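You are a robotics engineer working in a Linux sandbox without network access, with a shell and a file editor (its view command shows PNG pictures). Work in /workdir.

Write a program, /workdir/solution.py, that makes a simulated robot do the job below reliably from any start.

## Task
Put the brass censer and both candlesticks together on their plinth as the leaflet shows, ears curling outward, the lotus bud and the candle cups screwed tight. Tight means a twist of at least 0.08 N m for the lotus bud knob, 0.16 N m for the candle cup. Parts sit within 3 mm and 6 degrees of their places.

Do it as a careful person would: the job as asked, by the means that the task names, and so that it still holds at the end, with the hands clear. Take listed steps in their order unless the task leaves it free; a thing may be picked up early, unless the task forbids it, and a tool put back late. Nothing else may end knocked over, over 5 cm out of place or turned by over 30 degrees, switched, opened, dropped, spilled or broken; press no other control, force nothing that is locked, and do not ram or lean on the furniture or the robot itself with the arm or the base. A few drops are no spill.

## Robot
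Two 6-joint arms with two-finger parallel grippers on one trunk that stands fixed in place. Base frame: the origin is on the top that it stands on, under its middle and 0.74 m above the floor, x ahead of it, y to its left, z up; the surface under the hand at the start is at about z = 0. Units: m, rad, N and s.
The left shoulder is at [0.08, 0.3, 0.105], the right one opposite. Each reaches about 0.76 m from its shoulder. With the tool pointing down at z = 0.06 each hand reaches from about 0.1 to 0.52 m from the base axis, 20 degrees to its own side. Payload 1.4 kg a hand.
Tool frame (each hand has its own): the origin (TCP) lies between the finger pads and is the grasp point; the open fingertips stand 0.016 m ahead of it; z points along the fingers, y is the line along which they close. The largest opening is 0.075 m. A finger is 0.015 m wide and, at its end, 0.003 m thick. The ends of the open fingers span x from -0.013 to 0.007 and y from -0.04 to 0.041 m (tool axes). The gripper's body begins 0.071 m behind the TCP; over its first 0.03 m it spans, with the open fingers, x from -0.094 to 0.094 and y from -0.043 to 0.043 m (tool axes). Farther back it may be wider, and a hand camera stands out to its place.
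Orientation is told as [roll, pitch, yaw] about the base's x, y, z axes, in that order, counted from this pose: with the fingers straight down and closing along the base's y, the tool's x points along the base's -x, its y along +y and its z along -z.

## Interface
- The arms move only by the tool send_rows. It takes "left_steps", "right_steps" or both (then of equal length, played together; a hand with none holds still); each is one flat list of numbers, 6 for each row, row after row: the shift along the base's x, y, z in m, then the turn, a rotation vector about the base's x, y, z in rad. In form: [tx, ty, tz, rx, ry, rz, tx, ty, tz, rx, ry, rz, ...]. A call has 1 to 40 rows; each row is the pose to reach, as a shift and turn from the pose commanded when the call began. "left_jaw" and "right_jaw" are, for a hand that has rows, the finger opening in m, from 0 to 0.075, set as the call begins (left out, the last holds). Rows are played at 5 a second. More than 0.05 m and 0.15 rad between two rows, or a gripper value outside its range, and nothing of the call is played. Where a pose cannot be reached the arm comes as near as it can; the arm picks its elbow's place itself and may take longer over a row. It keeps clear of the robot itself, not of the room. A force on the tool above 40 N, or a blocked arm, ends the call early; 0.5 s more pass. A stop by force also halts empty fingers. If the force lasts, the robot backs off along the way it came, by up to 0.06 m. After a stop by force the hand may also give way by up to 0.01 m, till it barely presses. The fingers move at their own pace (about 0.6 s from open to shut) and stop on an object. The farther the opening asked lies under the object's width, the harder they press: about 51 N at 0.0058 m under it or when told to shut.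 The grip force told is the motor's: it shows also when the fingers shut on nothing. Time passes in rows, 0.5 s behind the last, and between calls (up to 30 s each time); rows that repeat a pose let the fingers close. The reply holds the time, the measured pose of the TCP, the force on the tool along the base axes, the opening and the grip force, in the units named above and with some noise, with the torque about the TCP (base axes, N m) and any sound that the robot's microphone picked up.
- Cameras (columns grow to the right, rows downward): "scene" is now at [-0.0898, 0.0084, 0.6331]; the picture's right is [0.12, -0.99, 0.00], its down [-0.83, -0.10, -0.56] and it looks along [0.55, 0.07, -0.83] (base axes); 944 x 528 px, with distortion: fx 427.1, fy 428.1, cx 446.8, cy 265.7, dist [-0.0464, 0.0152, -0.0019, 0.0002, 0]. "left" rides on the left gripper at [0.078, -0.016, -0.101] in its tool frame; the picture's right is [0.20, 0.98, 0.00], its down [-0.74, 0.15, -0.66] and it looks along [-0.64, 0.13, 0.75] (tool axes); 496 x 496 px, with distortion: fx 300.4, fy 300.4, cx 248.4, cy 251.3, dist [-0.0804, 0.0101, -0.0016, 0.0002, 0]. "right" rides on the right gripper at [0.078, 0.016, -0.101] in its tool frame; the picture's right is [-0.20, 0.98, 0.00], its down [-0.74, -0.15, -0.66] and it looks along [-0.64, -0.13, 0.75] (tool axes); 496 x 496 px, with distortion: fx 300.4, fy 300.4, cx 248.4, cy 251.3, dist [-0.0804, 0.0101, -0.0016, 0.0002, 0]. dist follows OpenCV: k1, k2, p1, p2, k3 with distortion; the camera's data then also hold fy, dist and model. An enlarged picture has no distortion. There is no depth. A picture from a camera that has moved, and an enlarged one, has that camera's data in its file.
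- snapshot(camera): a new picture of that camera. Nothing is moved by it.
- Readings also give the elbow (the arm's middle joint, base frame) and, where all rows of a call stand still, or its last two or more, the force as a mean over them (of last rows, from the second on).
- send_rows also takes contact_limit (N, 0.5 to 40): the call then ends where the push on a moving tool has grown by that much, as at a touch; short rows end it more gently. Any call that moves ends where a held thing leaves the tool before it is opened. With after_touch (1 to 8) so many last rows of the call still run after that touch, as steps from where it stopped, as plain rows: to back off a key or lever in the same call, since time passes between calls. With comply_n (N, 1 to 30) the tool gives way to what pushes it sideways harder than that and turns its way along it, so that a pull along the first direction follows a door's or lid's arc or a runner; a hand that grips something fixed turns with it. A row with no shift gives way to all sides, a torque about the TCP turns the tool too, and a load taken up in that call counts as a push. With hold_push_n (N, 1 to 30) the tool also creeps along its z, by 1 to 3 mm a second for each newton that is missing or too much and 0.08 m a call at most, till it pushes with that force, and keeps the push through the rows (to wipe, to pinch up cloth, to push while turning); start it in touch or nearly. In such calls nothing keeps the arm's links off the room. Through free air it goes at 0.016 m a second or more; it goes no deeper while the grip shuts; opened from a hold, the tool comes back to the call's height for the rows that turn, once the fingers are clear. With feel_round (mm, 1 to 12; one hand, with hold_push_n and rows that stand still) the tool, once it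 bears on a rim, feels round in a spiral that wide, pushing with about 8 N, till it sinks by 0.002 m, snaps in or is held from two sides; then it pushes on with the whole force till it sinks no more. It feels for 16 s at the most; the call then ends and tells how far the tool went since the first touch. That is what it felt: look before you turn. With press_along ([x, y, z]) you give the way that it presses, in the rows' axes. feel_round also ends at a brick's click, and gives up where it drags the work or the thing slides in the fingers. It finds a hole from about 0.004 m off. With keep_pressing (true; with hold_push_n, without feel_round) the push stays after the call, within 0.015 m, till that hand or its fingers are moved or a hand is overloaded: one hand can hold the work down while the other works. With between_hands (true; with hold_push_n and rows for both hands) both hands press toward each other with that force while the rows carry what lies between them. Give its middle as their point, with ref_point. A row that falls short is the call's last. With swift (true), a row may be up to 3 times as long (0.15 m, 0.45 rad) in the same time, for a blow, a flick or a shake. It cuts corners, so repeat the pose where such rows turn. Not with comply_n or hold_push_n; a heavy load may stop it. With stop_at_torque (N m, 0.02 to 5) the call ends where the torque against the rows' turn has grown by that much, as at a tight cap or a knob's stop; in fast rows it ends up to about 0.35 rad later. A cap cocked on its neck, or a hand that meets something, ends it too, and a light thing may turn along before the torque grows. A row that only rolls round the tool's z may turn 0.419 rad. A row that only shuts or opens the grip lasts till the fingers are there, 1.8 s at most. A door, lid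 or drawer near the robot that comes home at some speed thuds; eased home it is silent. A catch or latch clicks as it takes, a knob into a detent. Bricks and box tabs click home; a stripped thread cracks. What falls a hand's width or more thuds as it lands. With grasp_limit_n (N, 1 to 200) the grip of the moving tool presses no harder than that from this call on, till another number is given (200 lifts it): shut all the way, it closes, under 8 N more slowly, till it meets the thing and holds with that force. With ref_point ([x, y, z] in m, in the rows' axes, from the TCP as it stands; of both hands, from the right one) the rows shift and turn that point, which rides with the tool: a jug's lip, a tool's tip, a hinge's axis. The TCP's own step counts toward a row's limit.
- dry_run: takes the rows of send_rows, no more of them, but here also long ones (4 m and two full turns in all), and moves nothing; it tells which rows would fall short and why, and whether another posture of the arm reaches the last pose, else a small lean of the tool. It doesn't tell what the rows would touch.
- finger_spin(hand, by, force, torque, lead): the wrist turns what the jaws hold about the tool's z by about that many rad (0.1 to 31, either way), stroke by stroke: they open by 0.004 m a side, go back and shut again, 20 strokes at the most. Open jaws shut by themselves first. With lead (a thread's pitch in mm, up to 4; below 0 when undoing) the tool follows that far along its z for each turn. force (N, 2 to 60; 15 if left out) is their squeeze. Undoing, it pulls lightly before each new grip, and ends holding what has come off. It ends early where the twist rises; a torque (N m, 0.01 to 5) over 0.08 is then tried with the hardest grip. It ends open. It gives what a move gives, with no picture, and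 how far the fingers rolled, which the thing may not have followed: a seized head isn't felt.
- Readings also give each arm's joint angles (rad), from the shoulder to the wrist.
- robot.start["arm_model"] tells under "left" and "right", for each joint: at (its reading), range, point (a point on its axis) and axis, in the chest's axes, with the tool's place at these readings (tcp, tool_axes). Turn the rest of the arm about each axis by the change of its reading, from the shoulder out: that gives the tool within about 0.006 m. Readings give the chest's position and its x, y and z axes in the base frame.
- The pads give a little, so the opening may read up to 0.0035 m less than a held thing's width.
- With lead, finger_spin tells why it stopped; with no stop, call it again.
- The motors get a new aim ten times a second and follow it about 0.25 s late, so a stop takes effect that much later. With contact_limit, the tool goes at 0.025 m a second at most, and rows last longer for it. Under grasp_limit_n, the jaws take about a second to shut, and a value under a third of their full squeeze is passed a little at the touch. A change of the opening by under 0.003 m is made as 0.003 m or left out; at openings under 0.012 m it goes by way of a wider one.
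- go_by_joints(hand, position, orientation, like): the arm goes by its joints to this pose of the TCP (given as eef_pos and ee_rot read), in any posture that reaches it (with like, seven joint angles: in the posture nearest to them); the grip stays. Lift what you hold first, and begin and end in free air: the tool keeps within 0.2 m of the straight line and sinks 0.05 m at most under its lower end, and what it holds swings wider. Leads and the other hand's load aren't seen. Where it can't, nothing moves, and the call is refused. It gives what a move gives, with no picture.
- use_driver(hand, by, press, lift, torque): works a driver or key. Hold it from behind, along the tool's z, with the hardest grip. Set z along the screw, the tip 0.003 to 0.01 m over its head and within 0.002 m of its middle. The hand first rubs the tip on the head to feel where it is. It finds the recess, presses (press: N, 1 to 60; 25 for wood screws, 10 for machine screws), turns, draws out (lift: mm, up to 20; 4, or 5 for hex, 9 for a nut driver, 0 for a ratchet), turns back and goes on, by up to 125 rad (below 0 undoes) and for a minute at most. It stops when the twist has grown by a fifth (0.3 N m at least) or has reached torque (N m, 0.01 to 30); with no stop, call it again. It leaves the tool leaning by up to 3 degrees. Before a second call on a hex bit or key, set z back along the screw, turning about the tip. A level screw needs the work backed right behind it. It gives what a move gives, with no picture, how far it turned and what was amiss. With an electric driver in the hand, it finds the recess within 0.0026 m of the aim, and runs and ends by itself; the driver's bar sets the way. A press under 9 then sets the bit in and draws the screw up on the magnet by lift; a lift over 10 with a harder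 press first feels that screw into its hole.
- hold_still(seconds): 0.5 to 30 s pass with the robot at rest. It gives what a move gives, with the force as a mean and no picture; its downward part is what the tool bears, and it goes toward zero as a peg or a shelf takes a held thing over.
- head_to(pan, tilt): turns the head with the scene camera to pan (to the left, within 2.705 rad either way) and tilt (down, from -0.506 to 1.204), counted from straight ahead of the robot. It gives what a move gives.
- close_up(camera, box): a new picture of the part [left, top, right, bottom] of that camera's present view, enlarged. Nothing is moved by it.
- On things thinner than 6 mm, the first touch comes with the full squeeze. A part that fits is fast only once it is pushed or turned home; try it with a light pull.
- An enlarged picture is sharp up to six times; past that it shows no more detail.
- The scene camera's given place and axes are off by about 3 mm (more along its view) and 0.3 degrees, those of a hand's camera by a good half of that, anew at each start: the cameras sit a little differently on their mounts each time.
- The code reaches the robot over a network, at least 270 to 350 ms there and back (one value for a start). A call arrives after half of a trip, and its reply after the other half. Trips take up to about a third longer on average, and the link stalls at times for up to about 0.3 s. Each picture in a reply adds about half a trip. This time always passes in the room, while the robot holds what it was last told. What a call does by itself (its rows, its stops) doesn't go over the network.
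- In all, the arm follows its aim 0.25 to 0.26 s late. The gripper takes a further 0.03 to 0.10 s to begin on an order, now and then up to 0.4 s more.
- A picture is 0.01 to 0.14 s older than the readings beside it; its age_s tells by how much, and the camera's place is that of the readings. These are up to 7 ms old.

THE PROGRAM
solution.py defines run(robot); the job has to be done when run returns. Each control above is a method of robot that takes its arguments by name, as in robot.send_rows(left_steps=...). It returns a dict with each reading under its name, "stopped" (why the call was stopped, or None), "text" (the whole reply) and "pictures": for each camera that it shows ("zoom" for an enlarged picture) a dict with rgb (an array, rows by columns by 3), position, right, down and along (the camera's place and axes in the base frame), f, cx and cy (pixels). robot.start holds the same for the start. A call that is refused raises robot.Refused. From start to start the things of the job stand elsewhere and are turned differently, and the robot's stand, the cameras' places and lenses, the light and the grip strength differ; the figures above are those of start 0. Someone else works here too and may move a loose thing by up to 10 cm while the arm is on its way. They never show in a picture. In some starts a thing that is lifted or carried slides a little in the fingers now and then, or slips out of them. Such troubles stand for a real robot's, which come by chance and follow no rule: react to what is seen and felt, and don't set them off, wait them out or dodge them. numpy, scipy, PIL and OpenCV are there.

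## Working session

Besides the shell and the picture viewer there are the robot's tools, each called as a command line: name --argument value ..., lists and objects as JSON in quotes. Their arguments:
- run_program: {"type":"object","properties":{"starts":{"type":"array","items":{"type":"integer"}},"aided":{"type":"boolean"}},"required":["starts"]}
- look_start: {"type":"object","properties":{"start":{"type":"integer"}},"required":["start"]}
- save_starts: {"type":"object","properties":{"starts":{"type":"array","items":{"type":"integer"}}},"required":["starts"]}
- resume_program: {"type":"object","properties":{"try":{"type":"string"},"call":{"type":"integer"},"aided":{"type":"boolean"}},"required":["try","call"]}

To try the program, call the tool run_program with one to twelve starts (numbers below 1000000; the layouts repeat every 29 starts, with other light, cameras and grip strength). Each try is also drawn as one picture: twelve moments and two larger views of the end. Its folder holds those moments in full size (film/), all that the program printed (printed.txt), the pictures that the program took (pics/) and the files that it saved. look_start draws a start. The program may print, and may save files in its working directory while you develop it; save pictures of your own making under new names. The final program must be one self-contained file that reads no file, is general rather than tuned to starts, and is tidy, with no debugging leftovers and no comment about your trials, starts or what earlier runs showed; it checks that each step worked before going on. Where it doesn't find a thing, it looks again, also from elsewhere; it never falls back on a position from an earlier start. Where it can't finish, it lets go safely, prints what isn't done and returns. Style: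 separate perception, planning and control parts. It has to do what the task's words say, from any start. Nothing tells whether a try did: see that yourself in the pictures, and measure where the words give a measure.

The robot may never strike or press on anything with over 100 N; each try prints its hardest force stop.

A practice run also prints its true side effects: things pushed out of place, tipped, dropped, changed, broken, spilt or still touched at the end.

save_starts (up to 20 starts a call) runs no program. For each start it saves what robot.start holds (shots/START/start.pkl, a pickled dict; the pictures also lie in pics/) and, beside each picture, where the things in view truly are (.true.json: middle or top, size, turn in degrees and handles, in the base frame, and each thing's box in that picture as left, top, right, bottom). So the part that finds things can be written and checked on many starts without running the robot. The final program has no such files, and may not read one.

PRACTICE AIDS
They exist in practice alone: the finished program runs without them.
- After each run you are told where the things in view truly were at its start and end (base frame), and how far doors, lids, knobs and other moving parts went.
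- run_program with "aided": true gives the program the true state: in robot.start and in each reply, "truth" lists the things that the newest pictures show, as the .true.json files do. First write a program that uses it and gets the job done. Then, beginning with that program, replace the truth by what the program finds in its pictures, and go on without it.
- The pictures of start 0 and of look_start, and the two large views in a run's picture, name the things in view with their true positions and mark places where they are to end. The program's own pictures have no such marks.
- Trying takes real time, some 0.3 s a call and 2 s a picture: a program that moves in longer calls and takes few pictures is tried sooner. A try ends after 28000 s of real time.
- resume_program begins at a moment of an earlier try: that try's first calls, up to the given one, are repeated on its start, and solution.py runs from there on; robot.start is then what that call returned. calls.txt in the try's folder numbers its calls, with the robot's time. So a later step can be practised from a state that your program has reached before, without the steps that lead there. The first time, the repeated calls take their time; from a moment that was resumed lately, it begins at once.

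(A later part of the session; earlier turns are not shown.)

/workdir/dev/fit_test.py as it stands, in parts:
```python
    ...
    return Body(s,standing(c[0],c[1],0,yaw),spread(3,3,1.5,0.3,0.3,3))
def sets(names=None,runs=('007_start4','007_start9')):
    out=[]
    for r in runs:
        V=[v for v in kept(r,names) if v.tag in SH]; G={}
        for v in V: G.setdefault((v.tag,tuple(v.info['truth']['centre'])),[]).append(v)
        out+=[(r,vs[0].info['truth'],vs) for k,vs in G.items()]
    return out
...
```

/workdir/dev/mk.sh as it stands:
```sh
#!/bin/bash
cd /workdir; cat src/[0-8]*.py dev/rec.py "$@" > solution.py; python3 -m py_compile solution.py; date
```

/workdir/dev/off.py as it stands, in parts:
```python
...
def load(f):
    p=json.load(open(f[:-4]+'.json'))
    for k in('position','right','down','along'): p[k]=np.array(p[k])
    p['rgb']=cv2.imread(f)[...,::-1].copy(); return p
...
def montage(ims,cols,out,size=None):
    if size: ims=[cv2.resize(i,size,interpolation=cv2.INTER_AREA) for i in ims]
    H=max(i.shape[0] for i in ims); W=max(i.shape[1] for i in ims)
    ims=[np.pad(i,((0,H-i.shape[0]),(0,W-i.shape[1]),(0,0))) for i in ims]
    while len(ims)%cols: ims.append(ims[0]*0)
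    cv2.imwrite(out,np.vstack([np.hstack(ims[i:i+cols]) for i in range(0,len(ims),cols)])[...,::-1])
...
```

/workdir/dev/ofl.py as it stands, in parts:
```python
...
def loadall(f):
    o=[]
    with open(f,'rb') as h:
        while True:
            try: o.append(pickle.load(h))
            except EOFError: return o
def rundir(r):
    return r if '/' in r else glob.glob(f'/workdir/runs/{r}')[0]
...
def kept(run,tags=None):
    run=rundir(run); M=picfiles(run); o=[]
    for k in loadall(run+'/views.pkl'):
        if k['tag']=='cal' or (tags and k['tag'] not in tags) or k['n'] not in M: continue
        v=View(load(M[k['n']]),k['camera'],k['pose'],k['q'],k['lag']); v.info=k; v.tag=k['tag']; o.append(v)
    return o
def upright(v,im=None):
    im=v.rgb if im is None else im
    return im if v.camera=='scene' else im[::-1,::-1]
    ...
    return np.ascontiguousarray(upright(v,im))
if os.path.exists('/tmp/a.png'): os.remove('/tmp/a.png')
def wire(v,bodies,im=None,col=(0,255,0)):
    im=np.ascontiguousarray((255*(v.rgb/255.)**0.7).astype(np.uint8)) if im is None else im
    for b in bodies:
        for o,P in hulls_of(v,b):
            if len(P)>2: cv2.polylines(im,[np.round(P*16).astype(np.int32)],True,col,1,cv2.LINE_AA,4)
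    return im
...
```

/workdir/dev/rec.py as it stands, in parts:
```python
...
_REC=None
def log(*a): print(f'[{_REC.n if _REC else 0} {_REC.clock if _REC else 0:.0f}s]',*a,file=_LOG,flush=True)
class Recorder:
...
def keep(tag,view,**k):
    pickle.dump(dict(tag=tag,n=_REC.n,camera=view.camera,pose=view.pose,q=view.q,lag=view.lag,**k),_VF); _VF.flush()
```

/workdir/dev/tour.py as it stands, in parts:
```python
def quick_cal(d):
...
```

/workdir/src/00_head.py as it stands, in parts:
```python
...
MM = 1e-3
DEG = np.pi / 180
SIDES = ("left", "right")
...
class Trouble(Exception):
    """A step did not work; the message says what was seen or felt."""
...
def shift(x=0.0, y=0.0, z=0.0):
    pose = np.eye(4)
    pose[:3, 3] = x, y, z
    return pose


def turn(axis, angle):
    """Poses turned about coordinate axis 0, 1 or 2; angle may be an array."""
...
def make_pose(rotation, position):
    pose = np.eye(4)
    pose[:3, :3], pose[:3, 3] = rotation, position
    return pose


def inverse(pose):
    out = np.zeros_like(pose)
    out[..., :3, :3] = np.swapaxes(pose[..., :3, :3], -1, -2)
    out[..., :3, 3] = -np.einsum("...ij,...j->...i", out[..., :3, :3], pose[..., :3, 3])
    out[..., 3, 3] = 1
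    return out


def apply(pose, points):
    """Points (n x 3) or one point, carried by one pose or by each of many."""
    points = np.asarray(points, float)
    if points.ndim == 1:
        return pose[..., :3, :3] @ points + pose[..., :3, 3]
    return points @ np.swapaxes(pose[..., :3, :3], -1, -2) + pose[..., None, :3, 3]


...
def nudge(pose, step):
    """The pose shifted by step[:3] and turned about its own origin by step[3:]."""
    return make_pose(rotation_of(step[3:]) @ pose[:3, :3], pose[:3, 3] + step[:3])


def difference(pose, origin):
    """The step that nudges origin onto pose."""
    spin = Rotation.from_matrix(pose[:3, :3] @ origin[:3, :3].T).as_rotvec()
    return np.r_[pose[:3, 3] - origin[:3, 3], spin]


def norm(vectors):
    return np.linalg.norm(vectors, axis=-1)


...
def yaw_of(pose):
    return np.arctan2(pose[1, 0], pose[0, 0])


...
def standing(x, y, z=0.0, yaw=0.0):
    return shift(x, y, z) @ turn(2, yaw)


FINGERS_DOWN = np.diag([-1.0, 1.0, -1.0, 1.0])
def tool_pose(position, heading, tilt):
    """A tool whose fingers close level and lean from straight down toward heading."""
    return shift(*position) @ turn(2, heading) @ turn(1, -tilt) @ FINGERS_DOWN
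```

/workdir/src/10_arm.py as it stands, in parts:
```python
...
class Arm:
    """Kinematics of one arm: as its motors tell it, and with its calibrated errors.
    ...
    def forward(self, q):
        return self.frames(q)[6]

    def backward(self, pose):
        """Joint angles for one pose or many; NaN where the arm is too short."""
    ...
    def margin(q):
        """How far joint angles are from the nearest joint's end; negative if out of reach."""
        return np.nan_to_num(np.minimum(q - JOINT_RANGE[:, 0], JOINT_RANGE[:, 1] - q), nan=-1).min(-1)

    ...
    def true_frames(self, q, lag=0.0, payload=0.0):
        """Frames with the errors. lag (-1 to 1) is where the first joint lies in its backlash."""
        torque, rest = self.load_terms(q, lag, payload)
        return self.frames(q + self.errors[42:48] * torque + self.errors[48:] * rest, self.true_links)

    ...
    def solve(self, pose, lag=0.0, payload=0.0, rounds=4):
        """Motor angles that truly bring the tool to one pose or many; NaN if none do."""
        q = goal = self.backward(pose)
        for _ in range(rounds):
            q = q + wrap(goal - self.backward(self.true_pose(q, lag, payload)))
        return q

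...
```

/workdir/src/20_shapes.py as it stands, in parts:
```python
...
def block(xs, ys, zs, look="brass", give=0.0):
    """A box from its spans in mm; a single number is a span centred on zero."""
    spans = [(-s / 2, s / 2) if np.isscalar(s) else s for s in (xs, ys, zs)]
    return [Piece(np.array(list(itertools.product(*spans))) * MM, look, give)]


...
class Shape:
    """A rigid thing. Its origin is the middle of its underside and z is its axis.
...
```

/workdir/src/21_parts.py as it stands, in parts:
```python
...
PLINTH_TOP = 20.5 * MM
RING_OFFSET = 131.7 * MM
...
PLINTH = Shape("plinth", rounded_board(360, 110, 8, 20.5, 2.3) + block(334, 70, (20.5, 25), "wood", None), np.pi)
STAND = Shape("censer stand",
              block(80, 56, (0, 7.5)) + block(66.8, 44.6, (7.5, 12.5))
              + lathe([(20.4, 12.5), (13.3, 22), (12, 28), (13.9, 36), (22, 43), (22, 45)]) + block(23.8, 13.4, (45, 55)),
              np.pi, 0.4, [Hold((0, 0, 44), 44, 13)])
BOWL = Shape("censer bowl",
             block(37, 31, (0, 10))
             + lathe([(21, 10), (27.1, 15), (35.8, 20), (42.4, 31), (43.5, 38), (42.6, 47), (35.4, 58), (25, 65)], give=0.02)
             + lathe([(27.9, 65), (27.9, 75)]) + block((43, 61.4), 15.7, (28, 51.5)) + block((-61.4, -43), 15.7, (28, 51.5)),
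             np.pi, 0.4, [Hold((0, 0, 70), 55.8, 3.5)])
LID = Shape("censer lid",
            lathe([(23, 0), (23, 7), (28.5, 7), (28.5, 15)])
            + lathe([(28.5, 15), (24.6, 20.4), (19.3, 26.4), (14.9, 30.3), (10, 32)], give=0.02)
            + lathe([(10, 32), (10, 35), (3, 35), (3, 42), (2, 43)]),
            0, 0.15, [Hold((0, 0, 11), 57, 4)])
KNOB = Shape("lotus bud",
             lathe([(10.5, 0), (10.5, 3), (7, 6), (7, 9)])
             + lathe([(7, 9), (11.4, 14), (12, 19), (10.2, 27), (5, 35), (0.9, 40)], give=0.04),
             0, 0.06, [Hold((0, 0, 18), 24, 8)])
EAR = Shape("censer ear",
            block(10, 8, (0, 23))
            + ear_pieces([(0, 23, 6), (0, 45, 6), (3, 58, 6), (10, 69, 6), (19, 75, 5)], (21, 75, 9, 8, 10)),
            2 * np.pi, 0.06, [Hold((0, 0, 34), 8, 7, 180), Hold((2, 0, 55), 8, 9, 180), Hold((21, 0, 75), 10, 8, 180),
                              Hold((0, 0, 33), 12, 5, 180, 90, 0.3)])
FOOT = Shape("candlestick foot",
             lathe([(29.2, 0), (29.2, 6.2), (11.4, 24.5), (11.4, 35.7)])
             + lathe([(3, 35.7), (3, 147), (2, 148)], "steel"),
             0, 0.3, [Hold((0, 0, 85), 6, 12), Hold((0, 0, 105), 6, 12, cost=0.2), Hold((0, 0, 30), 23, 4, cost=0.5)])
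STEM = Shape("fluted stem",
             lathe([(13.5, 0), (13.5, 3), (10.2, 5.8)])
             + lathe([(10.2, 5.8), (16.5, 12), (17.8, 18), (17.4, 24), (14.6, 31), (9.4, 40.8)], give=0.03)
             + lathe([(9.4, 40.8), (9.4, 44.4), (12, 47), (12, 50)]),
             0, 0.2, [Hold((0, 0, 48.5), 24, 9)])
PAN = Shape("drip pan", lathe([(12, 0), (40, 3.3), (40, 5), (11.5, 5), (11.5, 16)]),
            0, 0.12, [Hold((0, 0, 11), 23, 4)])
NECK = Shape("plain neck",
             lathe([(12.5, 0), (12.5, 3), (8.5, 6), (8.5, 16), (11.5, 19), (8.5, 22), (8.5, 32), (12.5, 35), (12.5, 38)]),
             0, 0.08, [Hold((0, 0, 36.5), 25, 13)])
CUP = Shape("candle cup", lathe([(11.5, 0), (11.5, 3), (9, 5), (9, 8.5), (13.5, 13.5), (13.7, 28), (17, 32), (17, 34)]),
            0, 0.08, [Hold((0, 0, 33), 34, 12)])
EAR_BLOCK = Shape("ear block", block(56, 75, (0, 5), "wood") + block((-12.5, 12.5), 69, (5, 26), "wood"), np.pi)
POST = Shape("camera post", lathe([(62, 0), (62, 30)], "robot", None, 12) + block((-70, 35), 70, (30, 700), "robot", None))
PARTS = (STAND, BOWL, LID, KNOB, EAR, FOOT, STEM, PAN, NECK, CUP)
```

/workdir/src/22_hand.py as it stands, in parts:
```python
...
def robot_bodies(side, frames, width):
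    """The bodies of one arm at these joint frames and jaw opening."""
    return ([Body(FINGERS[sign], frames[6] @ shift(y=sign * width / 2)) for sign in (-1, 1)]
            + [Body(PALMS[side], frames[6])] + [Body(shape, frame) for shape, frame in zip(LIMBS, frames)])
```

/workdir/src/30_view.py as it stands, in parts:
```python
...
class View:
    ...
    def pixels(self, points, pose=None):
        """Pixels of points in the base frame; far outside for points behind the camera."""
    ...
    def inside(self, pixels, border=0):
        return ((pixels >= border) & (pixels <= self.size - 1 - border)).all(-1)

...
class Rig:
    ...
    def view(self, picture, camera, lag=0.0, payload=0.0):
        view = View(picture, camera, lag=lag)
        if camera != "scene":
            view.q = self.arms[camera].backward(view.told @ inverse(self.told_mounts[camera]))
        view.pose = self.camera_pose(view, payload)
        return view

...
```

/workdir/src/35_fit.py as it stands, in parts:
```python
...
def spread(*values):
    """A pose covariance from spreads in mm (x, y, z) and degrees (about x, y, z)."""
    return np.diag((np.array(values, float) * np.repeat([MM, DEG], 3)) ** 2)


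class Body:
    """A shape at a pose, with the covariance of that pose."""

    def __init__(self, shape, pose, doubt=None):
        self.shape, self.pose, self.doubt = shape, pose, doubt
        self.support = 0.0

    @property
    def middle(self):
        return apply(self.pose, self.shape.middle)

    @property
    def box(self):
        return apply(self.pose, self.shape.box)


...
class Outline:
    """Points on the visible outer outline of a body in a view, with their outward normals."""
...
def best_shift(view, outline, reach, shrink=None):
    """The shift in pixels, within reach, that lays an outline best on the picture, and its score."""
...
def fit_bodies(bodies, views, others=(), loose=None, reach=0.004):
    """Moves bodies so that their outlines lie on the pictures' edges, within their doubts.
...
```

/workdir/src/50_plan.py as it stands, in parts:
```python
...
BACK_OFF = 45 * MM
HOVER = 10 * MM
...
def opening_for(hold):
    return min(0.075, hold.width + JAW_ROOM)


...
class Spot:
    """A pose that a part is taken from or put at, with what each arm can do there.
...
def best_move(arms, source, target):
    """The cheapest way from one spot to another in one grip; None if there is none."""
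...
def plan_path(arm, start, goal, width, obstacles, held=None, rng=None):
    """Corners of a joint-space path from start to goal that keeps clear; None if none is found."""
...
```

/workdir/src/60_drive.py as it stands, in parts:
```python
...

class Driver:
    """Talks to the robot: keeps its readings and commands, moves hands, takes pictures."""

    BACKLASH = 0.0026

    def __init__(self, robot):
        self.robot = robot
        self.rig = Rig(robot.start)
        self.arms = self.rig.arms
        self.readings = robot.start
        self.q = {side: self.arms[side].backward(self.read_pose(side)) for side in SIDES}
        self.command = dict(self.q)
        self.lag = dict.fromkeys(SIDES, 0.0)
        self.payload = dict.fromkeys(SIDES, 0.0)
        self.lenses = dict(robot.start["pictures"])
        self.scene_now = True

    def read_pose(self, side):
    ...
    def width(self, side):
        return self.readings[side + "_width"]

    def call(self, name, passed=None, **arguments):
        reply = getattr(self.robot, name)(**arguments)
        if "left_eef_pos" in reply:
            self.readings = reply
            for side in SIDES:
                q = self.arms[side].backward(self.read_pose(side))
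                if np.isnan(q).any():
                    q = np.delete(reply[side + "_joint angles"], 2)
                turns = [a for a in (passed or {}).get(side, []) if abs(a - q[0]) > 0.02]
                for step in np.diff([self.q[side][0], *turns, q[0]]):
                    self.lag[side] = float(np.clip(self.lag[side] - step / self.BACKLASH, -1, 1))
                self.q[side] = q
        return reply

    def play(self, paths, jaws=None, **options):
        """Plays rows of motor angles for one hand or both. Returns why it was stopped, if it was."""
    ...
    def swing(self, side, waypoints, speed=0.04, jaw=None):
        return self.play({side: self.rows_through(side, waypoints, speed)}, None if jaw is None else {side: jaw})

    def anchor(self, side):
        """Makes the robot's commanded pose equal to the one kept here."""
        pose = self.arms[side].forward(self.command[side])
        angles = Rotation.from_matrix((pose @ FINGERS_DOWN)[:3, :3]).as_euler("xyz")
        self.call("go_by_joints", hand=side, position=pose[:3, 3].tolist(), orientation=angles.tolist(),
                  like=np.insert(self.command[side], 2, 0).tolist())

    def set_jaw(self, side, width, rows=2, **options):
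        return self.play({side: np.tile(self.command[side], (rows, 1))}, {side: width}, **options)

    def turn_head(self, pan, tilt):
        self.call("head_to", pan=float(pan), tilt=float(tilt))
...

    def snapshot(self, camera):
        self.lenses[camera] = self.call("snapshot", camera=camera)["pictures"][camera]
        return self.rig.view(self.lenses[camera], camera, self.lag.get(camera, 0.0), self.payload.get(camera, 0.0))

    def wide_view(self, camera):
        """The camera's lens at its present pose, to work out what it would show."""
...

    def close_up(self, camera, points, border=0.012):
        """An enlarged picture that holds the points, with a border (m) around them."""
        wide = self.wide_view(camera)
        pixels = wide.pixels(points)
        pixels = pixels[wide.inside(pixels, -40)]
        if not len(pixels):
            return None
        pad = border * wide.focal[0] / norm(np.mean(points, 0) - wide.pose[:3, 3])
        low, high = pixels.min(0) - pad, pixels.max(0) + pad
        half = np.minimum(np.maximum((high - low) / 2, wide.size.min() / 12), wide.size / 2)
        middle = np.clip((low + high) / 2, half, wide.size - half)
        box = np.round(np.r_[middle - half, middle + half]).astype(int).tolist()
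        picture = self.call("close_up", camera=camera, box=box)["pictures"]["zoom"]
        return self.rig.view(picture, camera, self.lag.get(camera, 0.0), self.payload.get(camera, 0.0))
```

```bash
cd /workdir && cat dev/t5.py && cat > /tmp/q.py <<'E'
exec(open('/workdir/dev/ofl.py').read())
run=rundir('007_start4'); rec={r['n']:r for r in loadall(run+'/rec.pkl')}
A={s:Arm(s) for s in SIDES}
D1=[];D2=[];D3=[]
for k in loadall(run+'/views.pkl'):
    if k['tag']=='cal' or k['camera']=='scene': continue
    s=k['camera']; r=rec[k['n']]['reply']
    if s+'_eef_pos' not in r: r=rec[max(n for n in rec if n<=k['n'] and s+'_eef_pos' in rec[n]['reply'])]['reply']
    pose=make_pose(Rotation.from_euler('xyz',r[s+'_ee_rot']).as_matrix(),r[s+'_eef_pos'])@FINGERS_DOWN
    D1.append(A[s].backward(pose)-k['q']); D2.append(np.delete(r[s+'_joint angles'],2)-k['q']); D3.append(difference(pose,A[s].forward(k['q'])))
for D in (D1,D2,D3): print(np.mean(D,0)*1e3,np.std(D,0)*1e3,len(D))
print(rec[70]['name'],rec[70]['reply'].keys()); print(rec[60]['reply']['text'][:900])
E
python3 /tmp/q.py
```

```text
def run(robot):
    robot=Recorder(robot); d=Driver(robot); s='left'; arm=d.arms[s]
    q0=arm.backward(tool_pose([0.3,0.16,0.235],-0.4,0.6)); d.swing(s,[arm.backward(tool_pose([0.38,0.3,0.23],0,0.55)),q0]); d.anchor(s); out=[]
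    seq=np.r_[np.zeros(3),np.arange(1,13),np.arange(11,-7,-1),-6,-6,-6,np.arange(-4,12,2),10,10]*0.002
    for x in seq:
        d.play({s:(q0+x)[None]}); out.append(np.r_[d.readings['clock'],x*1000,(d.q[s]-q0)*1000,d.readings[s+'_wrist_force']])
    d.call('hold_still',seconds=5); out.append(np.r_[d.readings['clock'],x*1000,(d.q[s]-q0)*1000,d.readings[s+'_wrist_force']])
    log('\n',np.array(out).round(1))
[ 1.0528 -0.1427  0.638  -0.8238  0.2944  0.9756] [1.0742 0.7447 2.0277 2.2234 1.3793 1.1646] 36
[ 0.9179 -0.6641  0.3744 -0.2726  0.4493  0.972 ] [1.1655 0.9017 1.9046 1.7182 1.072  0.9161] 36
[ 0.0864 -0.0362 -0.124  -0.6173 -0.4143 -0.2419] [0.3352 0.4113 0.5063 0.9911 0.8024 1.0103] 36
close_up dict_keys(['stopped', 'text', '5.37 times; it has an f, cx and cy of its own', 'truth'])
taken
```

```bash
cd /workdir && cut -c1-110 runs/008_start9/log.txt | head -52
```

```text
[49 62s] 
 [[  5.2   0.   -0.6   4.8  -2.4  -2.5  -1.1   2.8   0.1   0.6   0.2]
 [  6.3   0.   -0.4   4.5  -2.2  -2.4  -1.    3.    0.2   0.1   0.9]
 [  7.4   0.   -0.4   4.5  -2.2  -2.4  -1.    3.    0.4  -0.9  -0.3]
 [  8.4   2.   -0.1  -1.8   5.6  -5.   -1.8   1.5   0.7   0.3   1.3]
 [  9.5   4.    1.5   1.2   2.7   2.3   0.6   2.6   1.3  -0.8   0.3]
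 [ 10.6   6.    2.7   5.3   1.6   7.7   2.9   1.   -0.8   1.2  -1.3]
 [ 11.8   8.    4.2   4.1   4.6   6.1   3.7   2.3   0.7   0.4   1.3]
 [ 13.   10.    6.5   4.8   4.9   6.1   4.7   1.   -0.5   0.4   1. ]
 [ 14.1  12.   10.6   7.9   6.3  11.5   8.9  10.3   0.2   1.1   0.7]
 [ 15.2  14.   15.2   7.   15.6  10.8  13.2  11.6  -1.    1.5  -1.1]
 [ 16.3  16.   15.2  10.1  14.   14.5  14.4  12.   -0.7  -0.1  -0.3]
 [ 17.5  18.   13.6  13.4  15.6  13.7  14.9  11.    1.2  -1.8   1.5]
 [ 18.6  20.   18.   12.4  21.7  14.2  17.9  12.8   0.2   0.4   1. ]
 [ 19.8  22.   17.7  16.5  20.8  18.2  17.8  18.3   1.5  -1.6   2.7]
 [ 20.9  24.   24.2  18.1  22.3  21.   23.8  20.2   1.8  -0.5   2.6]
 [ 22.   22.   20.9  20.7  21.2  23.7  23.5  21.1   1.6  -2.2   0.6]
 [ 23.1  20.   21.   21.3  20.3  24.   23.6  21.2  -0.8   0.1  -0.5]
 [ 24.2  18.   15.3  21.3  19.4  22.   18.6  18.6  -2.5  -0.2  -2.3]
 [ 25.3  16.   15.5  20.2  17.   21.8  20.3  20.2  -0.1  -1.6  -0.2]
 [ 26.5  14.   11.2  21.   11.7  22.1  14.   13.5  -0.1  -0.5  -1.2]
 [ 27.6  12.   12.4  16.1  12.6  16.9  13.5  12.8   0.4  -0.4  -0.3]
 [ 28.8  10.   11.1  14.5   7.5  16.2  11.8  11.1  -0.9   0.6  -0.5]
 [ 29.9   8.    7.5  15.1   3.1  16.6   9.5  11.1  -0.9  -0.6  -1.5]
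 [ 31.1   6.   10.5   6.    4.4   8.4  10.7   7.9  -1.    1.4  -2.8]
 [ 32.3   4.    5.5   8.6  -0.3   9.9   6.6   4.6  -1.6   0.3  -1.4]
 [ 33.4   2.    2.3   5.    3.4   2.3   4.    4.5   0.6  -0.6   0.1]
 [ 34.5   0.    2.    6.1   1.7   3.1   5.9   6.   -1.1   0.   -0.4]
 [ 35.6  -2.   -2.5   6.   -3.7   3.4  -2.2  -1.6  -2.2  -0.6  -3.5]
 [ 36.7  -4.   -2.6  -1.2  -1.7  -5.9  -4.4  -2.9   1.1  -0.3   1.4]
 [ 37.9  -6.   -2.7  -0.9  -4.   -4.8  -4.3  -3.1  -0.4   0.   -3. ]
 [ 39.   -8.   -7.1   0.4  -7.   -3.4  -6.4  -1.8  -0.2  -0.6  -0.5]
 [ 40.1 -10.   -8.4  -8.   -5.3 -10.9  -7.7  -3.4   0.1  -1.1   0.5]
 [ 41.3 -12.  -12.5  -7.  -10.3  -9.4 -10.9 -12.6  -0.1  -2.3   2.3]
 [ 42.4 -12.  -12.1  -7.1 -10.7  -8.9 -10.8 -13.9   0.3  -0.3  -0.8]
 [ 43.5 -12.  -12.1  -7.1 -10.7  -8.9 -10.8 -13.9   0.7  -0.4   0.2]
 [ 44.6 -12.  -12.1  -7.1 -10.7  -8.9 -10.8 -13.9  -0.5  -1.2   0.1]
 [ 45.7  -8.  -11.3  -9.1  -5.9  -9.7 -11.2 -13.9   0.4  -0.2   0.9]
 [ 46.9  -4.   -6.   -6.6  -2.2  -6.2  -6.   -5.5  -1.5   2.2  -3.5]
 [ 47.9   0.   -2.2  -3.8  -0.8  -3.1  -4.   -4.9  -0.2   0.1  -0.9]
 [ 49.    4.   -0.4   0.3   0.3   2.5  -0.4   3.3   0.3   0.7  -0.4]
 [ 50.1   8.    2.6   3.5   4.5   4.4   1.8   3.3   0.1   0.2   1. ]
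 [ 51.3  12.   11.3   5.9  11.8   6.   10.1  11.6   0.9  -0.7   1.5]
 [ 52.4  16.   11.4   9.1  19.    9.9  10.6  12.2   0.3  -0.2   1.9]
 [ 53.5  20.   15.   12.2  24.4  10.9  13.   12.7   0.8   0.1  -0.1]
 [ 54.5  20.   14.6  12.   24.5  11.   12.8  12.4  -0.1  -0.2  -0.6]
 [ 55.6  20.   14.6  12.   24.5  11.   12.8  12.4   0.    1.4   0.7]
 [ 61.5  20.   14.6  13.3  23.8  12.5  12.5  12.6   0.2   0.6   1.2]]
```

```bash
cd /workdir && python3 - <<'E'
import re
p='src/60_drive.py'; s=open(p).read()
s=s.replace('''    BACKLASH = 0.0026
''','''    BACKLASH = 0.0026
    FRICTION = np.array([3, 5, 3, 4, 3, 4]) * 1e-3
''')
s=s.replace('''        self.lenses = dict(robot.start["pictures"])
        self.scene_now = True
''','''        self.sag = {side: np.zeros(6) for side in SIDES}
        self.lenses = dict(robot.start["pictures"])
''')
s=s.replace('''                turns = [a for a in (passed or {}).get(side, []) if abs(a - q[0]) > 0.02]
                for step in np.diff([self.q[side][0], *turns, q[0]]):
                    self.lag[side] = float(np.clip(self.lag[side] - step / self.BACKLASH, -1, 1))
                self.q[side] = q
        return reply
''','''                self.note_angles(side, q, (passed or {}).get(side, []))
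        return reply

    def note_angles(self, side, q, passed=()):
        """Keeps new motor angles, and follows the first joint through its backlash."""
        turns = [angle for angle in passed if abs(angle - q[0]) > 0.02]
        for step in np.diff([self.q[side][0], *turns, q[0]]):
            self.lag[side] = float(np.clip(self.lag[side] - step / self.BACKLASH, -1, 1))
        self.q[side] = q
''')
s=s.replace('''    def anchor(self, side):''','''    def rows_along(self, side, poses):
        """Motor commands for true poses, with sag, friction and backlash made up for, and the friction's share."""
        arm, payload = self.arms[side], self.payload[side]
        centred = arm.solve(np.r_[[self.pose(side)], poses], 0.0, payload)
        if (arm.margin(centred[1:]) < -0.03).any():
            raise Trouble("the arm cannot follow that line")
        senses, anchor = [np.zeros(6)], centred[0]
        for q in centred[1:]:
            moved = np.clip((q - anchor) / 0.002, -1, 1)
            senses.append(np.clip(senses[-1] + 2 * moved * (abs(moved) > 0.4), -1, 1))
            anchor = np.where(abs(moved) > 0.4, q, anchor)
        senses = np.array(senses[1:])
        q = centred[1:].copy()
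        q[:, 0] += arm.errors[48] * (senses[:, 0] - self.lag[side] * (1 - abs(senses[:, 0])))
        return q + self.sag[side] + senses * self.FRICTION, q

    def trace(self, side, poses, learn=0.0, jaw=None, **options):
        """Takes the tool through true poses. learn is how much of the miss counts as sag."""
        rows, wanted = self.rows_along(side, poses)
        stopped = self.play({side: rows}, None if jaw is None else {side: jaw}, **options)
        if stopped:
            self.anchor(side)
        else:
            self.sag[side] = self.sag[side] + learn * (wanted[-1] - self.q[side])
        return stopped

    def glide(self, side, pose, speed=0.012, learn=0.7, **options):
        """Takes the tool straight to a true pose, by speed (m) a row at most."""
        return self.trace(side, line_between(self.pose(side), pose, speed), learn, **options)

    def anchor(self, side):''')
s=s.replace('''class Driver:''','''def line_between(start, end, speed):
    """Poses along a straight way, about speed (m) apart; the last step is a short one."""
    step = difference(end, start)
    count = int(max(norm(step[:3]) / speed, norm(step[3:]) / min(6 * speed, 0.1))) + 1
    shares = np.r_[(np.arange(count) + 0.6) / count, 1.0]
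    return np.array([nudge(start, share * step) for share in shares])


class Driver:''')
s=s.replace('''        return self.rig.view(self.lenses[camera], camera, self.lag.get(camera, 0.0), self.payload.get(camera, 0.0))
''','''        return self.view_of(self.lenses[camera], camera)

    def view_of(self, picture, camera):
        if camera != "scene":
            self.note_angles(camera, self.rig.view(picture, camera).q)
        return self.rig.view(picture, camera, self.lag.get(camera, 0.0), self.payload.get(camera, 0.0))
''')
s=s.replace('''        picture = self.call("close_up", camera=camera, box=box)["pictures"]["zoom"]
        return self.rig.view(picture, camera, self.lag.get(camera, 0.0), self.payload.get(camera, 0.0))
''','''        return self.view_of(self.call("close_up", camera=camera, box=box)["pictures"]["zoom"], camera)
''')
open(p,'w').write(s)
p='src/35_fit.py'; s=open(p).read()
s=s.replace('''class Body:''','''def doubt_at(doubt, frame, point):
    """A covariance given in a frame's axes about its origin, as one in the base's axes about point."""
    carry = np.kron(np.eye(2), frame[:3, :3])
    carry[:3, 3:] = np.cross(frame[:3, :3].T, point - frame[:3, 3]).T
    return carry @ doubt @ carry.T


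class Body:''')
open(p,'w').write(s)
E
cat >> dev/rec.py <<'E'
import io
_SHAPES=lambda:{s.name:s for s in list(PARTS)+[PLINTH,EAR_BLOCK,POST]}
class _P(pickle.Pickler):
    def persistent_id(s,o):
        if isinstance(o,Shape) and o.name in _SHAPES(): return ('shape',o.name)
        if isinstance(o,Recorder): return ('robot',)
        if isinstance(o,Hold):
            for sh in PARTS:
                if o in sh.holds: return ('hold',sh.name,sh.holds.index(o))
        if isinstance(o,View): return ('none',)
class _U(pickle.Unpickler):
    def find_class(s,m,n): return globals()[n] if m in('solution','__main__',__name__) or (n in globals() and not m.startswith(('numpy','builtins'))) else super().find_class(m,n)
    def persistent_load(s,p): return _SHAPES()[p[1]] if p[0]=='shape' else _SHAPES()[p[1]].holds[p[2]] if p[0]=='hold' else _REC if p[0]=='robot' else None
def checkpoint(o,tag=''):
    log('CHECKPOINT',_REC.n,tag); _P(open(f'ck_{_REC.n}.pkl','wb')).dump(o)
def restore(run,n):
    import glob
    o=_U(open(glob.glob(f'/workdir/runs/{run}')[0]+f'/ck_{n}.pkl','rb')).load(); return o
def mm(step): return (np.array(step)/np.repeat([MM,DEG],3)).round(1)
E
cat runs/007_start4/calls.txt | head -8; cat runs/007_start4/log.txt | cut -c1-300 | head
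```

```text
1 2.1 s send_rows
2 3.1 s go_by_joints
3 4.2 s go_by_joints
4 7.7 s send_rows
5 9.1 s head_to
6 9.4 s snapshot
7 11.4 s head_to
8 11.7 s snapshot
[63 100s] [315 359 341 355 228 129 241 278 239 180 228 184 181 166  92  46  60   5  90  28 127  26  36  54 163  77 117  61  58]
[63 100s] [{'name': 'altar plinth', 'centre': [0.31, 0.167, 0.013], 'size': [0.36, 0.11, 0.025], 'yaw': -88.0, 'tilt': 0, 'foot_top_z': [0.0, 0.025]}, {'name': 'censer stand', 'centre': [0.419, 0.175, 0.028], 'size': [0.08, 0.056, 0.055], 'yaw': -92.0, 'tilt': 0, 'foot_top_z': [0.0, 0.055]}, {'name'
```

```bash
cd /workdir && cat > dev/e1.py <<'E'
SH={s.name:s for s in PARTS}; SH['lotus bud knob']=KNOB
def body_of(t):
    s=SH[t['name']]; c=np.array(t['centre']); yaw=np.radians(t['yaw'])
    if s is KNOB:
        return Body(s,standing(c[0],c[1],0.0125,yaw)@turn(1,-np.radians(t['tilt']))@shift(z=-0.02),spread(3,3,2,10,10,10))
    if s is EAR: return Body(s,standing(c[0],c[1],0.005,yaw)@shift(-0.011),spread(2,2,2,4,4,4))
    return Body(s,standing(c[0],c[1],0,yaw),spread(2,2,1.5,0.3,0.3,2))
class Job:
    def __init__(s,d): s.d=d; s.parts=[]; s.done=[]; s.held=None; s.fixtures=[Body(POST,np.eye(4))]
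    def robot(s,side): return robot_bodies(side,s.d.arms[side].true_frames(s.d.q[side],s.d.lag[side]),s.d.width(side))
    def things(s,without=()): return [b for b in s.parts+s.fixtures if b not in without]
    def obstacles(s,side,without=()): return s.things(without)+s.robot(SIDES[side=='left'])
    def travel(s,side,q,jaw=None,without=(),held=None):
        d=s.d; t0=time.time(); w=max(d.width(side),jaw or 0)
        path=plan_path(d.arms[side],d.command[side]-d.sag[side],q,w,s.obstacles(side,without),held)
        if path is None: raise Trouble('no path')
        log('path',len(path),round(time.time()-t0,2))
        if d.swing(side,path+d.sag[side],0.035,jaw): raise Trouble('stopped')
        d.sag[side]=d.sag[side]+0.7*(path[-1]-d.q[side])*bool(held)
    def aim_head(s,p):
        v=s.d.wide_view('scene')
        if not v.inside(v.pixels(p),70): s.d.turn_head(np.arctan2(p[1],p[0]+0.12),min(1.2,np.arctan2(0.63-p[2],np.hypot(p[1],p[0]+0.1))))
    def look(s,side,bodies,points,tag,reach=0.004,scene=True):
        d=s.d; views=[d.close_up(side,points,0.006)]; loose=[spread(.05,.05,.05,.01,.01,.01)]
        if scene: s.aim_head(points.mean(0)); views.append(d.close_up('scene',points,0.01)); loose.append(spread(.7,.7,.7,.03,.03,.03))
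        if s.held in bodies:
            tool=d.pose(side); s.held.pose=tool@s.grip; s.held.doubt=doubt_at(spread(2,0.4,2,0.7,2,1),tool,s.held.pose[:3,3])
        old=[b.pose for b in bodies]; others=s.things(bodies)+s.robot('left')+s.robot('right')
        pri=[(b.shape.name,b.pose,b.doubt) for b in bodies]; vp=[v.pose for v in views]
        found,_=fit_bodies(bodies,views,others,loose,reach)
        for k,v in enumerate(views): keep(tag,v,prior=pri,post=[(b.shape.name,b.pose) for b in bodies],told=vp[k],tool=d.pose(side),width=d.width(side),side=side,qs=dict(d.q),others=[(b.shape.name,b.pose) for b in s.things(bodies)])
        for b,o in zip(bodies,old): log(' ',tag,b.shape.name,mm(difference(b.pose,o)),round(b.support,2),[len(found[k][0]) for k in found if bodies[k[1]] is b])
        if s.held in bodies: s.grip=inverse(d.pose(side))@s.held.pose
    def take(s,m,b):
        d=s.d; side=m.side; arm=d.arms[side]
        s.travel(side,arm.solve(b.pose@m.grasp@shift(z=-BACK_OFF)),opening_for(m.hold))
        b.doubt=b.doubt+spread(2,2,0.5,0.2,0.2,1)
        s.look(side,[b],b.box,'pre',0.008)
        g=b.pose@m.grasp
        d.glide(side,g@shift(z=-0.012)); d.glide(side,g,0.006); log(' at grasp',mm(difference(d.pose(side),g)))
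        d.set_jaw(side,0,4); log(' shut',d.width(side),d.readings[side+'_gripper_force'],mm(difference(d.pose(side),g)))
        s.held=b; s.grip=inverse(d.pose(side))@b.pose; s.grip[1,3]-=apply(s.grip,m.hold.point)[1]; d.payload[side]=b.shape.mass
        up=shift(z=m.source.rise)@g; d.glide(side,up,0.008,1.0); log(' lifted',mm(difference(d.pose(side),up)),d.readings[side+'_wrist_force'],d.width(side))
        b.pose=d.pose(side)@s.grip
        s.look(side,[b],b.box,'inhand')
    def bring(s,m,base,rel,entry,guides):
        d=s.d; side=m.side; b=s.held; rel=rel@turn(2,m.spin)
        goal=lambda h:base.pose@rel@shift(z=h)@inverse(s.grip)
        s.travel(side,d.arms[side].solve(goal(entry+HOVER),0,d.payload[side]),None,[b],(b.shape,s.grip))
        for h in(HOVER-0.002,0.005,0.003):
            d.glide(side,goal(entry+h),0.004); b.pose=d.pose(side)@s.grip
            for g in guides: g.doubt=spread(1,1,0.7,0.3,0.3,0.2 if g.shape is PLINTH else 1.5)
            pts=np.r_[b.box,apply(base.pose@rel,[[x,y,entry-0.035] for x in(-.035,.035) for y in(-.035,.035)])]
            s.look(side,[b]+guides,pts,'hover')
            miss=difference(b.pose,base.pose@rel@shift(z=entry+h)); log(' miss',mm(miss),d.width(side))
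            if norm(miss[:2])<0.0006 and h<0.006: break
        return goal
    def lower(s,side,goal,entry,end=-0.002):
        d=s.d
        for h in ([entry-0.007] if entry>0.012 else [])+[end]:
            d.glide(side,goal(h),0.003 if h>entry-0.015 else 0.006,0); log(' down',round(h*1000),mm(difference(d.pose(side),goal(h))),d.readings[side+'_wrist_force'],d.width(side))
    def let_go(s,m):
        d=s.d; side=m.side; b=s.held; b.pose=d.pose(side)@s.grip; d.sag[side]=np.zeros(6); d.payload[side]=0
        here=d.pose(side); d.glide(side,here,learn=0); d.set_jaw(side,opening_for(m.hold),3); s.held=None; log(' open',mm(difference(d.pose(side),here)))
        d.glide(side,here@shift(z=-BACK_OFF),learn=0)
    def park(s,side):
        d=s.d; q=d.arms[side].backward(tool_pose([0.13,0.58*d.arms[side].sign,0.27],1.3*d.arms[side].sign,0.7))
        if abs(d.command[side]-q).max()>0.1: s.travel(side,q)
    def step(s,sh,base,rel,entry,guides,stop=False):
        d=s.d; best=None; T=base.pose@rel; log('STEP',sh.name)
        br=[b for b in s.done if norm(b.pose[:2,3]-T[:2,3])<0.01 or b is base]
        for b in [b for b in s.parts if b.shape is sh and b not in s.done]:
            O={a:s.things([b])+robot_bodies(o,d.arms[o].true_frames(s.parked[o]),0.075) for a,o in zip(SIDES,SIDES[::-1])}
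            m=best_move(d.arms,Spot(sh,b.pose,0.035,O,[s.block] if sh is EAR else []),Spot(sh,T,entry+HOVER,O,br,True))
            if m and(best is None or m.cost<best[0].cost): best=m,b
        if not best: log('NO MOVE'); return None
        m,b=best; log(' move',m.side,m.lean/DEG,m.cost,m.hold.point); s.park(SIDES[m.side=='left']); s.move=m
        s.take(m,b); goal=s.bring(m,base,rel,entry,guides); s.target=base.pose@rel@turn(2,m.spin); s.base=base
        if stop: checkpoint(s,sh.name); return b
        s.lower(m.side,goal,entry); s.let_go(m); s.done.append(b)
        b.doubt=spread(1.5,1.5,1.5,1,1,2); s.look(m.side,[b]+guides,b.box,'after'); log(' PLACED',mm(difference(b.pose,base.pose@rel@turn(2,m.spin))))
        return b
def setup(robot):
    d=Driver(robot); park,views=quick_cal(d); j=Job(d); j.parked=park; T={}
    for p,t in[(0.7,0.9),(-0.7,0.9),(0,0.95)]:
        d.turn_head(p,t)
        for t in robot.truth: T[t['name'],tuple(np.round(t['centre'][:2],2))]=t
    T=list(T.values()); j.parts=[body_of(t) for t in T if t['name'] in SH]; log(len(j.parts),'parts')
    p=[t for t in T if 'plinth' in t['name']][0]; j.plinth=Body(PLINTH,standing(*p['centre'][:2],0,np.radians(p['yaw'])),spread(2,2,1,0.2,0.2,1))
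    E=[b for b in j.parts if b.shape is EAR]; j.block=Body(EAR_BLOCK,standing(*((E[0].pose[:2,3]+E[-1].pose[:2,3])/2),0,yaw_of(E[0].pose)))
    L=d.rig.landmarks; L=L[(L[:,2]>0.04)&(L[:,2]<0.35)&(L[:,0]>0.45)&(L[:,0]<0.85)&(abs(L[:,1])<0.5)]; log('leaflet',np.percentile(L,[2,50,98],axis=0))
    j.fixtures+=[j.plinth,j.block,Body(Shape('leaflet',block((0,100),440,(0,300),'paper',None)),shift(np.percentile(L[:,0],3)-0.01,np.median(L[:,1])))]
    V=[d.close_up('scene',apply(j.plinth.pose,[[x,0,0.02]]),0.085) for x in(-0.125,0,0.125)]; p0=j.plinth.pose
    fit_bodies([j.plinth],V,j.things([j.plinth])+j.robot('left')+j.robot('right')); log('plinth',mm(difference(j.plinth.pose,p0)),j.plinth.support)
    checkpoint(j,'setup'); return j
E
cat > dev/r1.py <<'E'
def run(robot):
    robot=Recorder(robot)
    try:
        j=setup(robot); P=j.plinth
        if abs(P.pose[1,3]-0.167)<0.01:
            st=j.step(STAND,P,shift(z=PLINTH_TOP),.005,[P]); bo=j.step(BOWL,st,shift(z=.045),.010,[st]); li=j.step(LID,bo,shift(z=.068),.007,[bo])
            j.step(KNOB,li,shift(z=.035),.008,[li],True)
        else:
            f=j.step(FOOT,P,shift(RING_OFFSET,0,PLINTH_TOP),.005,[P]); top=[]
            for sh,z in((STEM,35.7),(PAN,85.7),(NECK,101.7),(CUP,139.7)): top=[j.step(sh,f,shift(z=z*MM),(148-z)*MM,[f]+top,sh is CUP)]
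    except Exception: log(traceback.format_exc()); print('EXC')
E
dev/mk.sh dev/tour.py dev/e1.py dev/r1.py; python3 dev/plan_test.py 4 9 3 6
```

```text
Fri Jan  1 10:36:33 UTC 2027
4 foot:r68/0.7 foot:l30/0.7 stand:l22/0.2 bowl:l38/0.3 lid:l38/0.3 bud:l-38/1.6 ear:r38/0.4 EAR(lr>l) stem:l22/0.6 stem:l60/0.7 pan:l38/0.5 pan:l38/0.7 neck:r38/0.2 neck:l30/0.3 cup:l30/0.3 ? 8.1s
9 foot:l68/0.7 foot:r68/0.7 stand:r30/0.2 bowl:r45/0.3 lid:r30/0.6 ? ear:l45/0.6 ear:r22/3.3 stem:r30/0.9 ? pan:r38/0.4 pan:l38/0.4 neck:l38/0.3 neck:l38/0.4 cup:r38/0.3 cup:l38/0.3 7.9s
3 foot:l60/0.7 foot:r68/0.7 stand:r30/0.2 bowl:l30/0.3 ? bud:l-38/2.2 ear:l52/0.7 ear:r30/0.6 stem:r45/0.8 ? pan:r38/0.5 pan:l38/0.6 neck:r38/0.3 neck:r30/0.3 cup:r38/0.2 cup:l30/0.3 8.3s
6 foot:r68/0.7 foot:r68/0.7 stand:l22/0.3 bowl:l30/0.3 lid:l38/0.3 bud:r-38/1.7 ear:l38/0.4 ear:r-38/4.4 stem:r38/0.6 ? pan:l22/0.5 pan:l45/0.4 neck:r30/0.3 neck:l30/0.3 cup:l38/0.3 cup:r45/0.3 7.3s
```

run_program --starts '[4,9]' --aided true

```text
start 4: the program ran to its end; ended at 114 s after 72 calls; force stops 0; side effects: none; picture: runs/009_start4/film.png
truly, at the start (base frame, m): altar plinth middle [0.31, 0.167, 0.013], turned -88.0 degrees; censer stand middle [0.419, 0.175, 0.028], turned -92.0 degrees; censer bowl middle [0.471, 0.605, 0.038], turned 2.0 degrees; censer ear middle [0.246, -0.132, 0.048], turned -100.0 degrees; censer ear middle [0.29, -0.14, 0.048], turned -100.0 degrees; censer lid middle [0.401, -0.083, 0.022], turned -82.0 degrees; candlestick foot middle [0.417, 0.413, 0.074], turned 11.0 degrees; fluted stem middle [0.105, 0.624, 0.025], turned 57.0 degrees; drip pan middle [0.221, 0.446, 0.008], turned -137.0 degrees; plain neck middle [0.261, 0.582, 0.019],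 turned 97.0 degrees; candlestick foot middle [0.431, 0.061, 0.074], turned -2.0 degrees; fluted stem middle [0.083, -0.085, 0.025], turned -57.0 degrees; drip pan middle [0.3, -0.235, 0.008], turned -105.0 degrees; plain neck middle [0.513, -0.157, 0.019], turned -44.0 degrees; lotus bud knob middle [0.205, -0.339, 0.013], turned -65.0 degrees; candle cup middle [0.2, 0.568, 0.017], turned 109.0 degrees
truly, at the end (base frame, m): altar plinth middle [0.31, 0.167, 0.013], turned -88.0 degrees; censer stand middle [0.419, 0.175, 0.028], turned -92.0 degrees; censer bowl middle [0.471, 0.605, 0.038], turned 2.0 degrees; censer ear middle [0.246, -0.132, 0.048], turned -100.0 degrees; censer ear middle [0.29, -0.14, 0.048], turned -100.0 degrees; censer lid middle [0.401, -0.083, 0.022], turned -82.0 degrees; candlestick foot middle [0.417, 0.413, 0.074], turned 11.0 degrees; fluted stem middle [0.105, 0.624, 0.025], turned 57.0 degrees; drip pan middle [0.221, 0.446, 0.008], turned -137.0 degrees; candlestick foot middle [0.431, 0.061, 0.074], turned -2.0 degrees; fluted stem middle [0.083, -0.085, 0.025], turned -57.0 degrees; drip pan middle [0.3, -0.235, 0.008], turned -105.0 degrees; plain neck middle [0.513, -0.157, 0.019], turned -44.0 degrees; lotus bud knob middle [0.205, -0.339, 0.013], turned -65.0 degrees; candle cup middle [0.609, -0.087, 0.017], turned -5.0 degrees
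EXC

start 9: the program ran to its end; ended at 121 s after 72 calls; force stops 0; side effects: none; picture: runs/009_start9/film.png
truly, at the start (base frame, m): altar plinth middle [0.272, 0.0, 0.013], turned -90.0 degrees; censer stand middle [0.453, 0.013, 0.028], turned -133.0 degrees; censer bowl middle [0.225, 0.308, 0.038], turned -78.0 degrees; censer ear middle [0.295, -0.25, 0.048], turned -79.0 degrees; censer ear middle [0.339, -0.242, 0.048], turned -79.0 degrees; censer lid middle [0.172, -0.434, 0.022], turned -85.0 degrees; candlestick foot middle [0.147, 0.038, 0.074], turned -80.0 degrees; drip pan middle [0.543, 0.396, 0.008], turned -103.0 degrees; plain neck middle [0.358, 0.313, 0.019], turned 87.0 degrees; candlestick foot middle [0.401, -0.336, 0.074], turned -142.0 degrees; fluted stem middle [0.113, -0.16, 0.025], turned -70.0 degrees; drip pan middle [0.557, -0.367, 0.008], turned 107.0 degrees; plain neck middle [0.381, -0.157, 0.019], turned -63.0 degrees; candle cup middle [0.426, 0.423, 0.017], turned 80.0 degrees; candle cup middle [0.479, -0.235, 0.017], turned -40.0 degrees; ear block middle [0.315, -0.236, 0.013], turned -79.0 degrees
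truly, at the end (base frame, m): altar plinth middle [0.272, 0.0, 0.013], turned -90.0 degrees; censer stand middle [0.453, 0.013, 0.028], turned -133.0 degrees; censer bowl middle [0.225, 0.308, 0.038], turned -78.0 degrees; censer ear middle [0.295, -0.25, 0.048], turned -79.0 degrees; censer ear middle [0.339, -0.242, 0.048], turned -79.0 degrees; censer lid middle [0.172, -0.434, 0.022], turned -85.0 degrees; candlestick foot middle [0.147, 0.038, 0.074], turned -80.0 degrees; drip pan middle [0.543, 0.396, 0.008], turned -103.0 degrees; plain neck middle [0.358, 0.313, 0.019], turned 87.0 degrees; candlestick foot middle [0.401, -0.336, 0.074], turned -142.0 degrees; fluted stem middle [0.113, -0.16, 0.025], turned -70.0 degrees; drip pan middle [0.557, -0.367, 0.008], turned 107.0 degrees; plain neck middle [0.381, -0.157, 0.019], turned -63.0 degrees; lotus bud knob middle [0.383, -0.555, 0.013], turned -67.0 degrees; candle cup middle [0.426, 0.423, 0.017], turned 80.0 degrees; candle cup middle [0.479, -0.235, 0.017], turned -40.0 degrees
EXC
```

```bash
cd /workdir && tail -22 runs/009_start4/log.txt | cut -c1-200; tail -8 runs/009_start9/log.txt | cut -c1-200
```

```text
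[63 101s] [328 352 335 346 217 120 236 269 233 186 257 185 208 173  93  49  64   9 100  19 105  25  29  48 148  80 125  64  56]
[69 112s] 15 parts
[69 112s] leaflet [[ 0.5413 -0.0109  0.043 ]
 [ 0.5971  0.163   0.1389]
 [ 0.6662  0.3477  0.2593]]
[72 112s] plinth [0. 0. 0. 0. 0. 0.] 0.0
[72 112s] CHECKPOINT 72 setup
[72 112s] Traceback (most recent call last):
  File "solution.py", line 1547, in run
    j=setup(robot); P=j.plinth
  File "solution.py", line 1543, in setup
    checkpoint(j,'setup'); return j
    ~~~~~~~~~~^^^^^^^^^^^
  File "solution.py", line 1423, in checkpoint
    log('CHECKPOINT',_REC.n,tag); _P(open(f'ck_{_REC.n}.pkl','wb')).dump(o)
                                  ~~~~~~~~~~~~~~~~~~~~~~~~~~~~~~~~~~~~~~^^^
_pickle.PicklingError: Can't pickle <class '<run_path>.Job'>: import of module '<run_path>' failed

  File "solution.py", line 1543, in setup
    checkpoint(j,'setup'); return j
    ~~~~~~~~~~^^^^^^^^^^^
  File "solution.py", line 1423, in checkpoint
    log('CHECKPOINT',_REC.n,tag); _P(open(f'ck_{_REC.n}.pkl','wb')).dump(o)
                                  ~~~~~~~~~~~~~~~~~~~~~~~~~~~~~~~~~~~~~~^^^
_pickle.PicklingError: Can't pickle <class '<run_path>.Job'>: import of module '<run_path>' failed
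```

```bash
cd /workdir && python3 - <<'E'
p='dev/rec.py'; s=open(p).read()
s=s.replace('''def checkpoint(o,tag=''):
''','''def checkpoint(o,tag=''):
    import sys,types
    m=sys.modules.setdefault('solution_x',types.ModuleType('solution_x'))
    for k,c in list(globals().items()):
        if isinstance(c,type) and c.__module__==__name__ or isinstance(c,type) and c.__module__=='solution_x': c.__module__='solution_x'; setattr(m,k,c)
''').replace("if m in('solution','__main__',__name__) or (n in globals() and not m.startswith(('numpy','builtins')))","if m=='solution_x'")
open(p,'w').write(s)
E
cat > /tmp/p.py <<'E'
exec(open('/workdir/dev/ofl.py').read())
ims=[]
for r in ('007_start4','007_start9'):
    V=[v for v in kept(r,['altar plinth'])]; t=V[0].info['truth']; b=Body(PLINTH,standing(*t['centre'][:2],0,np.radians(t['yaw'])),spread(2,2,1,.2,.2,1)); p0=b.pose
    V=V[:6]; print([(v.camera,len(Outline(v,b)),best_shift(v,Outline(v,b),12)) for v in V])
    found,_=fit_bodies([b],V); print(difference(b.pose,p0)/np.repeat([MM,DEG],3),b.support)
    ims+=[cv2.resize(upright(v,wire(v,[b])),(400,400)) for v in V[1:5]]
montage(ims,4,'/tmp/a.png')
E
python3 /tmp/p.py
```

```text
[('scene', 205, (array([ 0., -1.]), 0.8262705206871033)), ('scene', 163, (array([ 0., -4.]), 0.8668041229248047)), ('scene', 152, (array([ 0., -2.]), 0.8501988649368286)), ('scene', 171, (array([2., 0.]), 0.842021107673645))]
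[ 0.7384  0.0402 -0.1598  0.1045  0.2456 -0.2615] 0.8863959308446063
[('scene', 208, (array([ 2., -1.]), 0.8401050567626953)), ('scene', 176, (array([ 4., -2.]), 0.8423666954040527)), ('scene', 165, (array([ 0., -2.]), 0.8481383323669434)), ('scene', 176, (array([ 5., -3.]), 0.8329733610153198))]
[ 1.0556 -1.4394 -0.2929  0.0016  0.2827  0.0578] 0.8852709280084845
```

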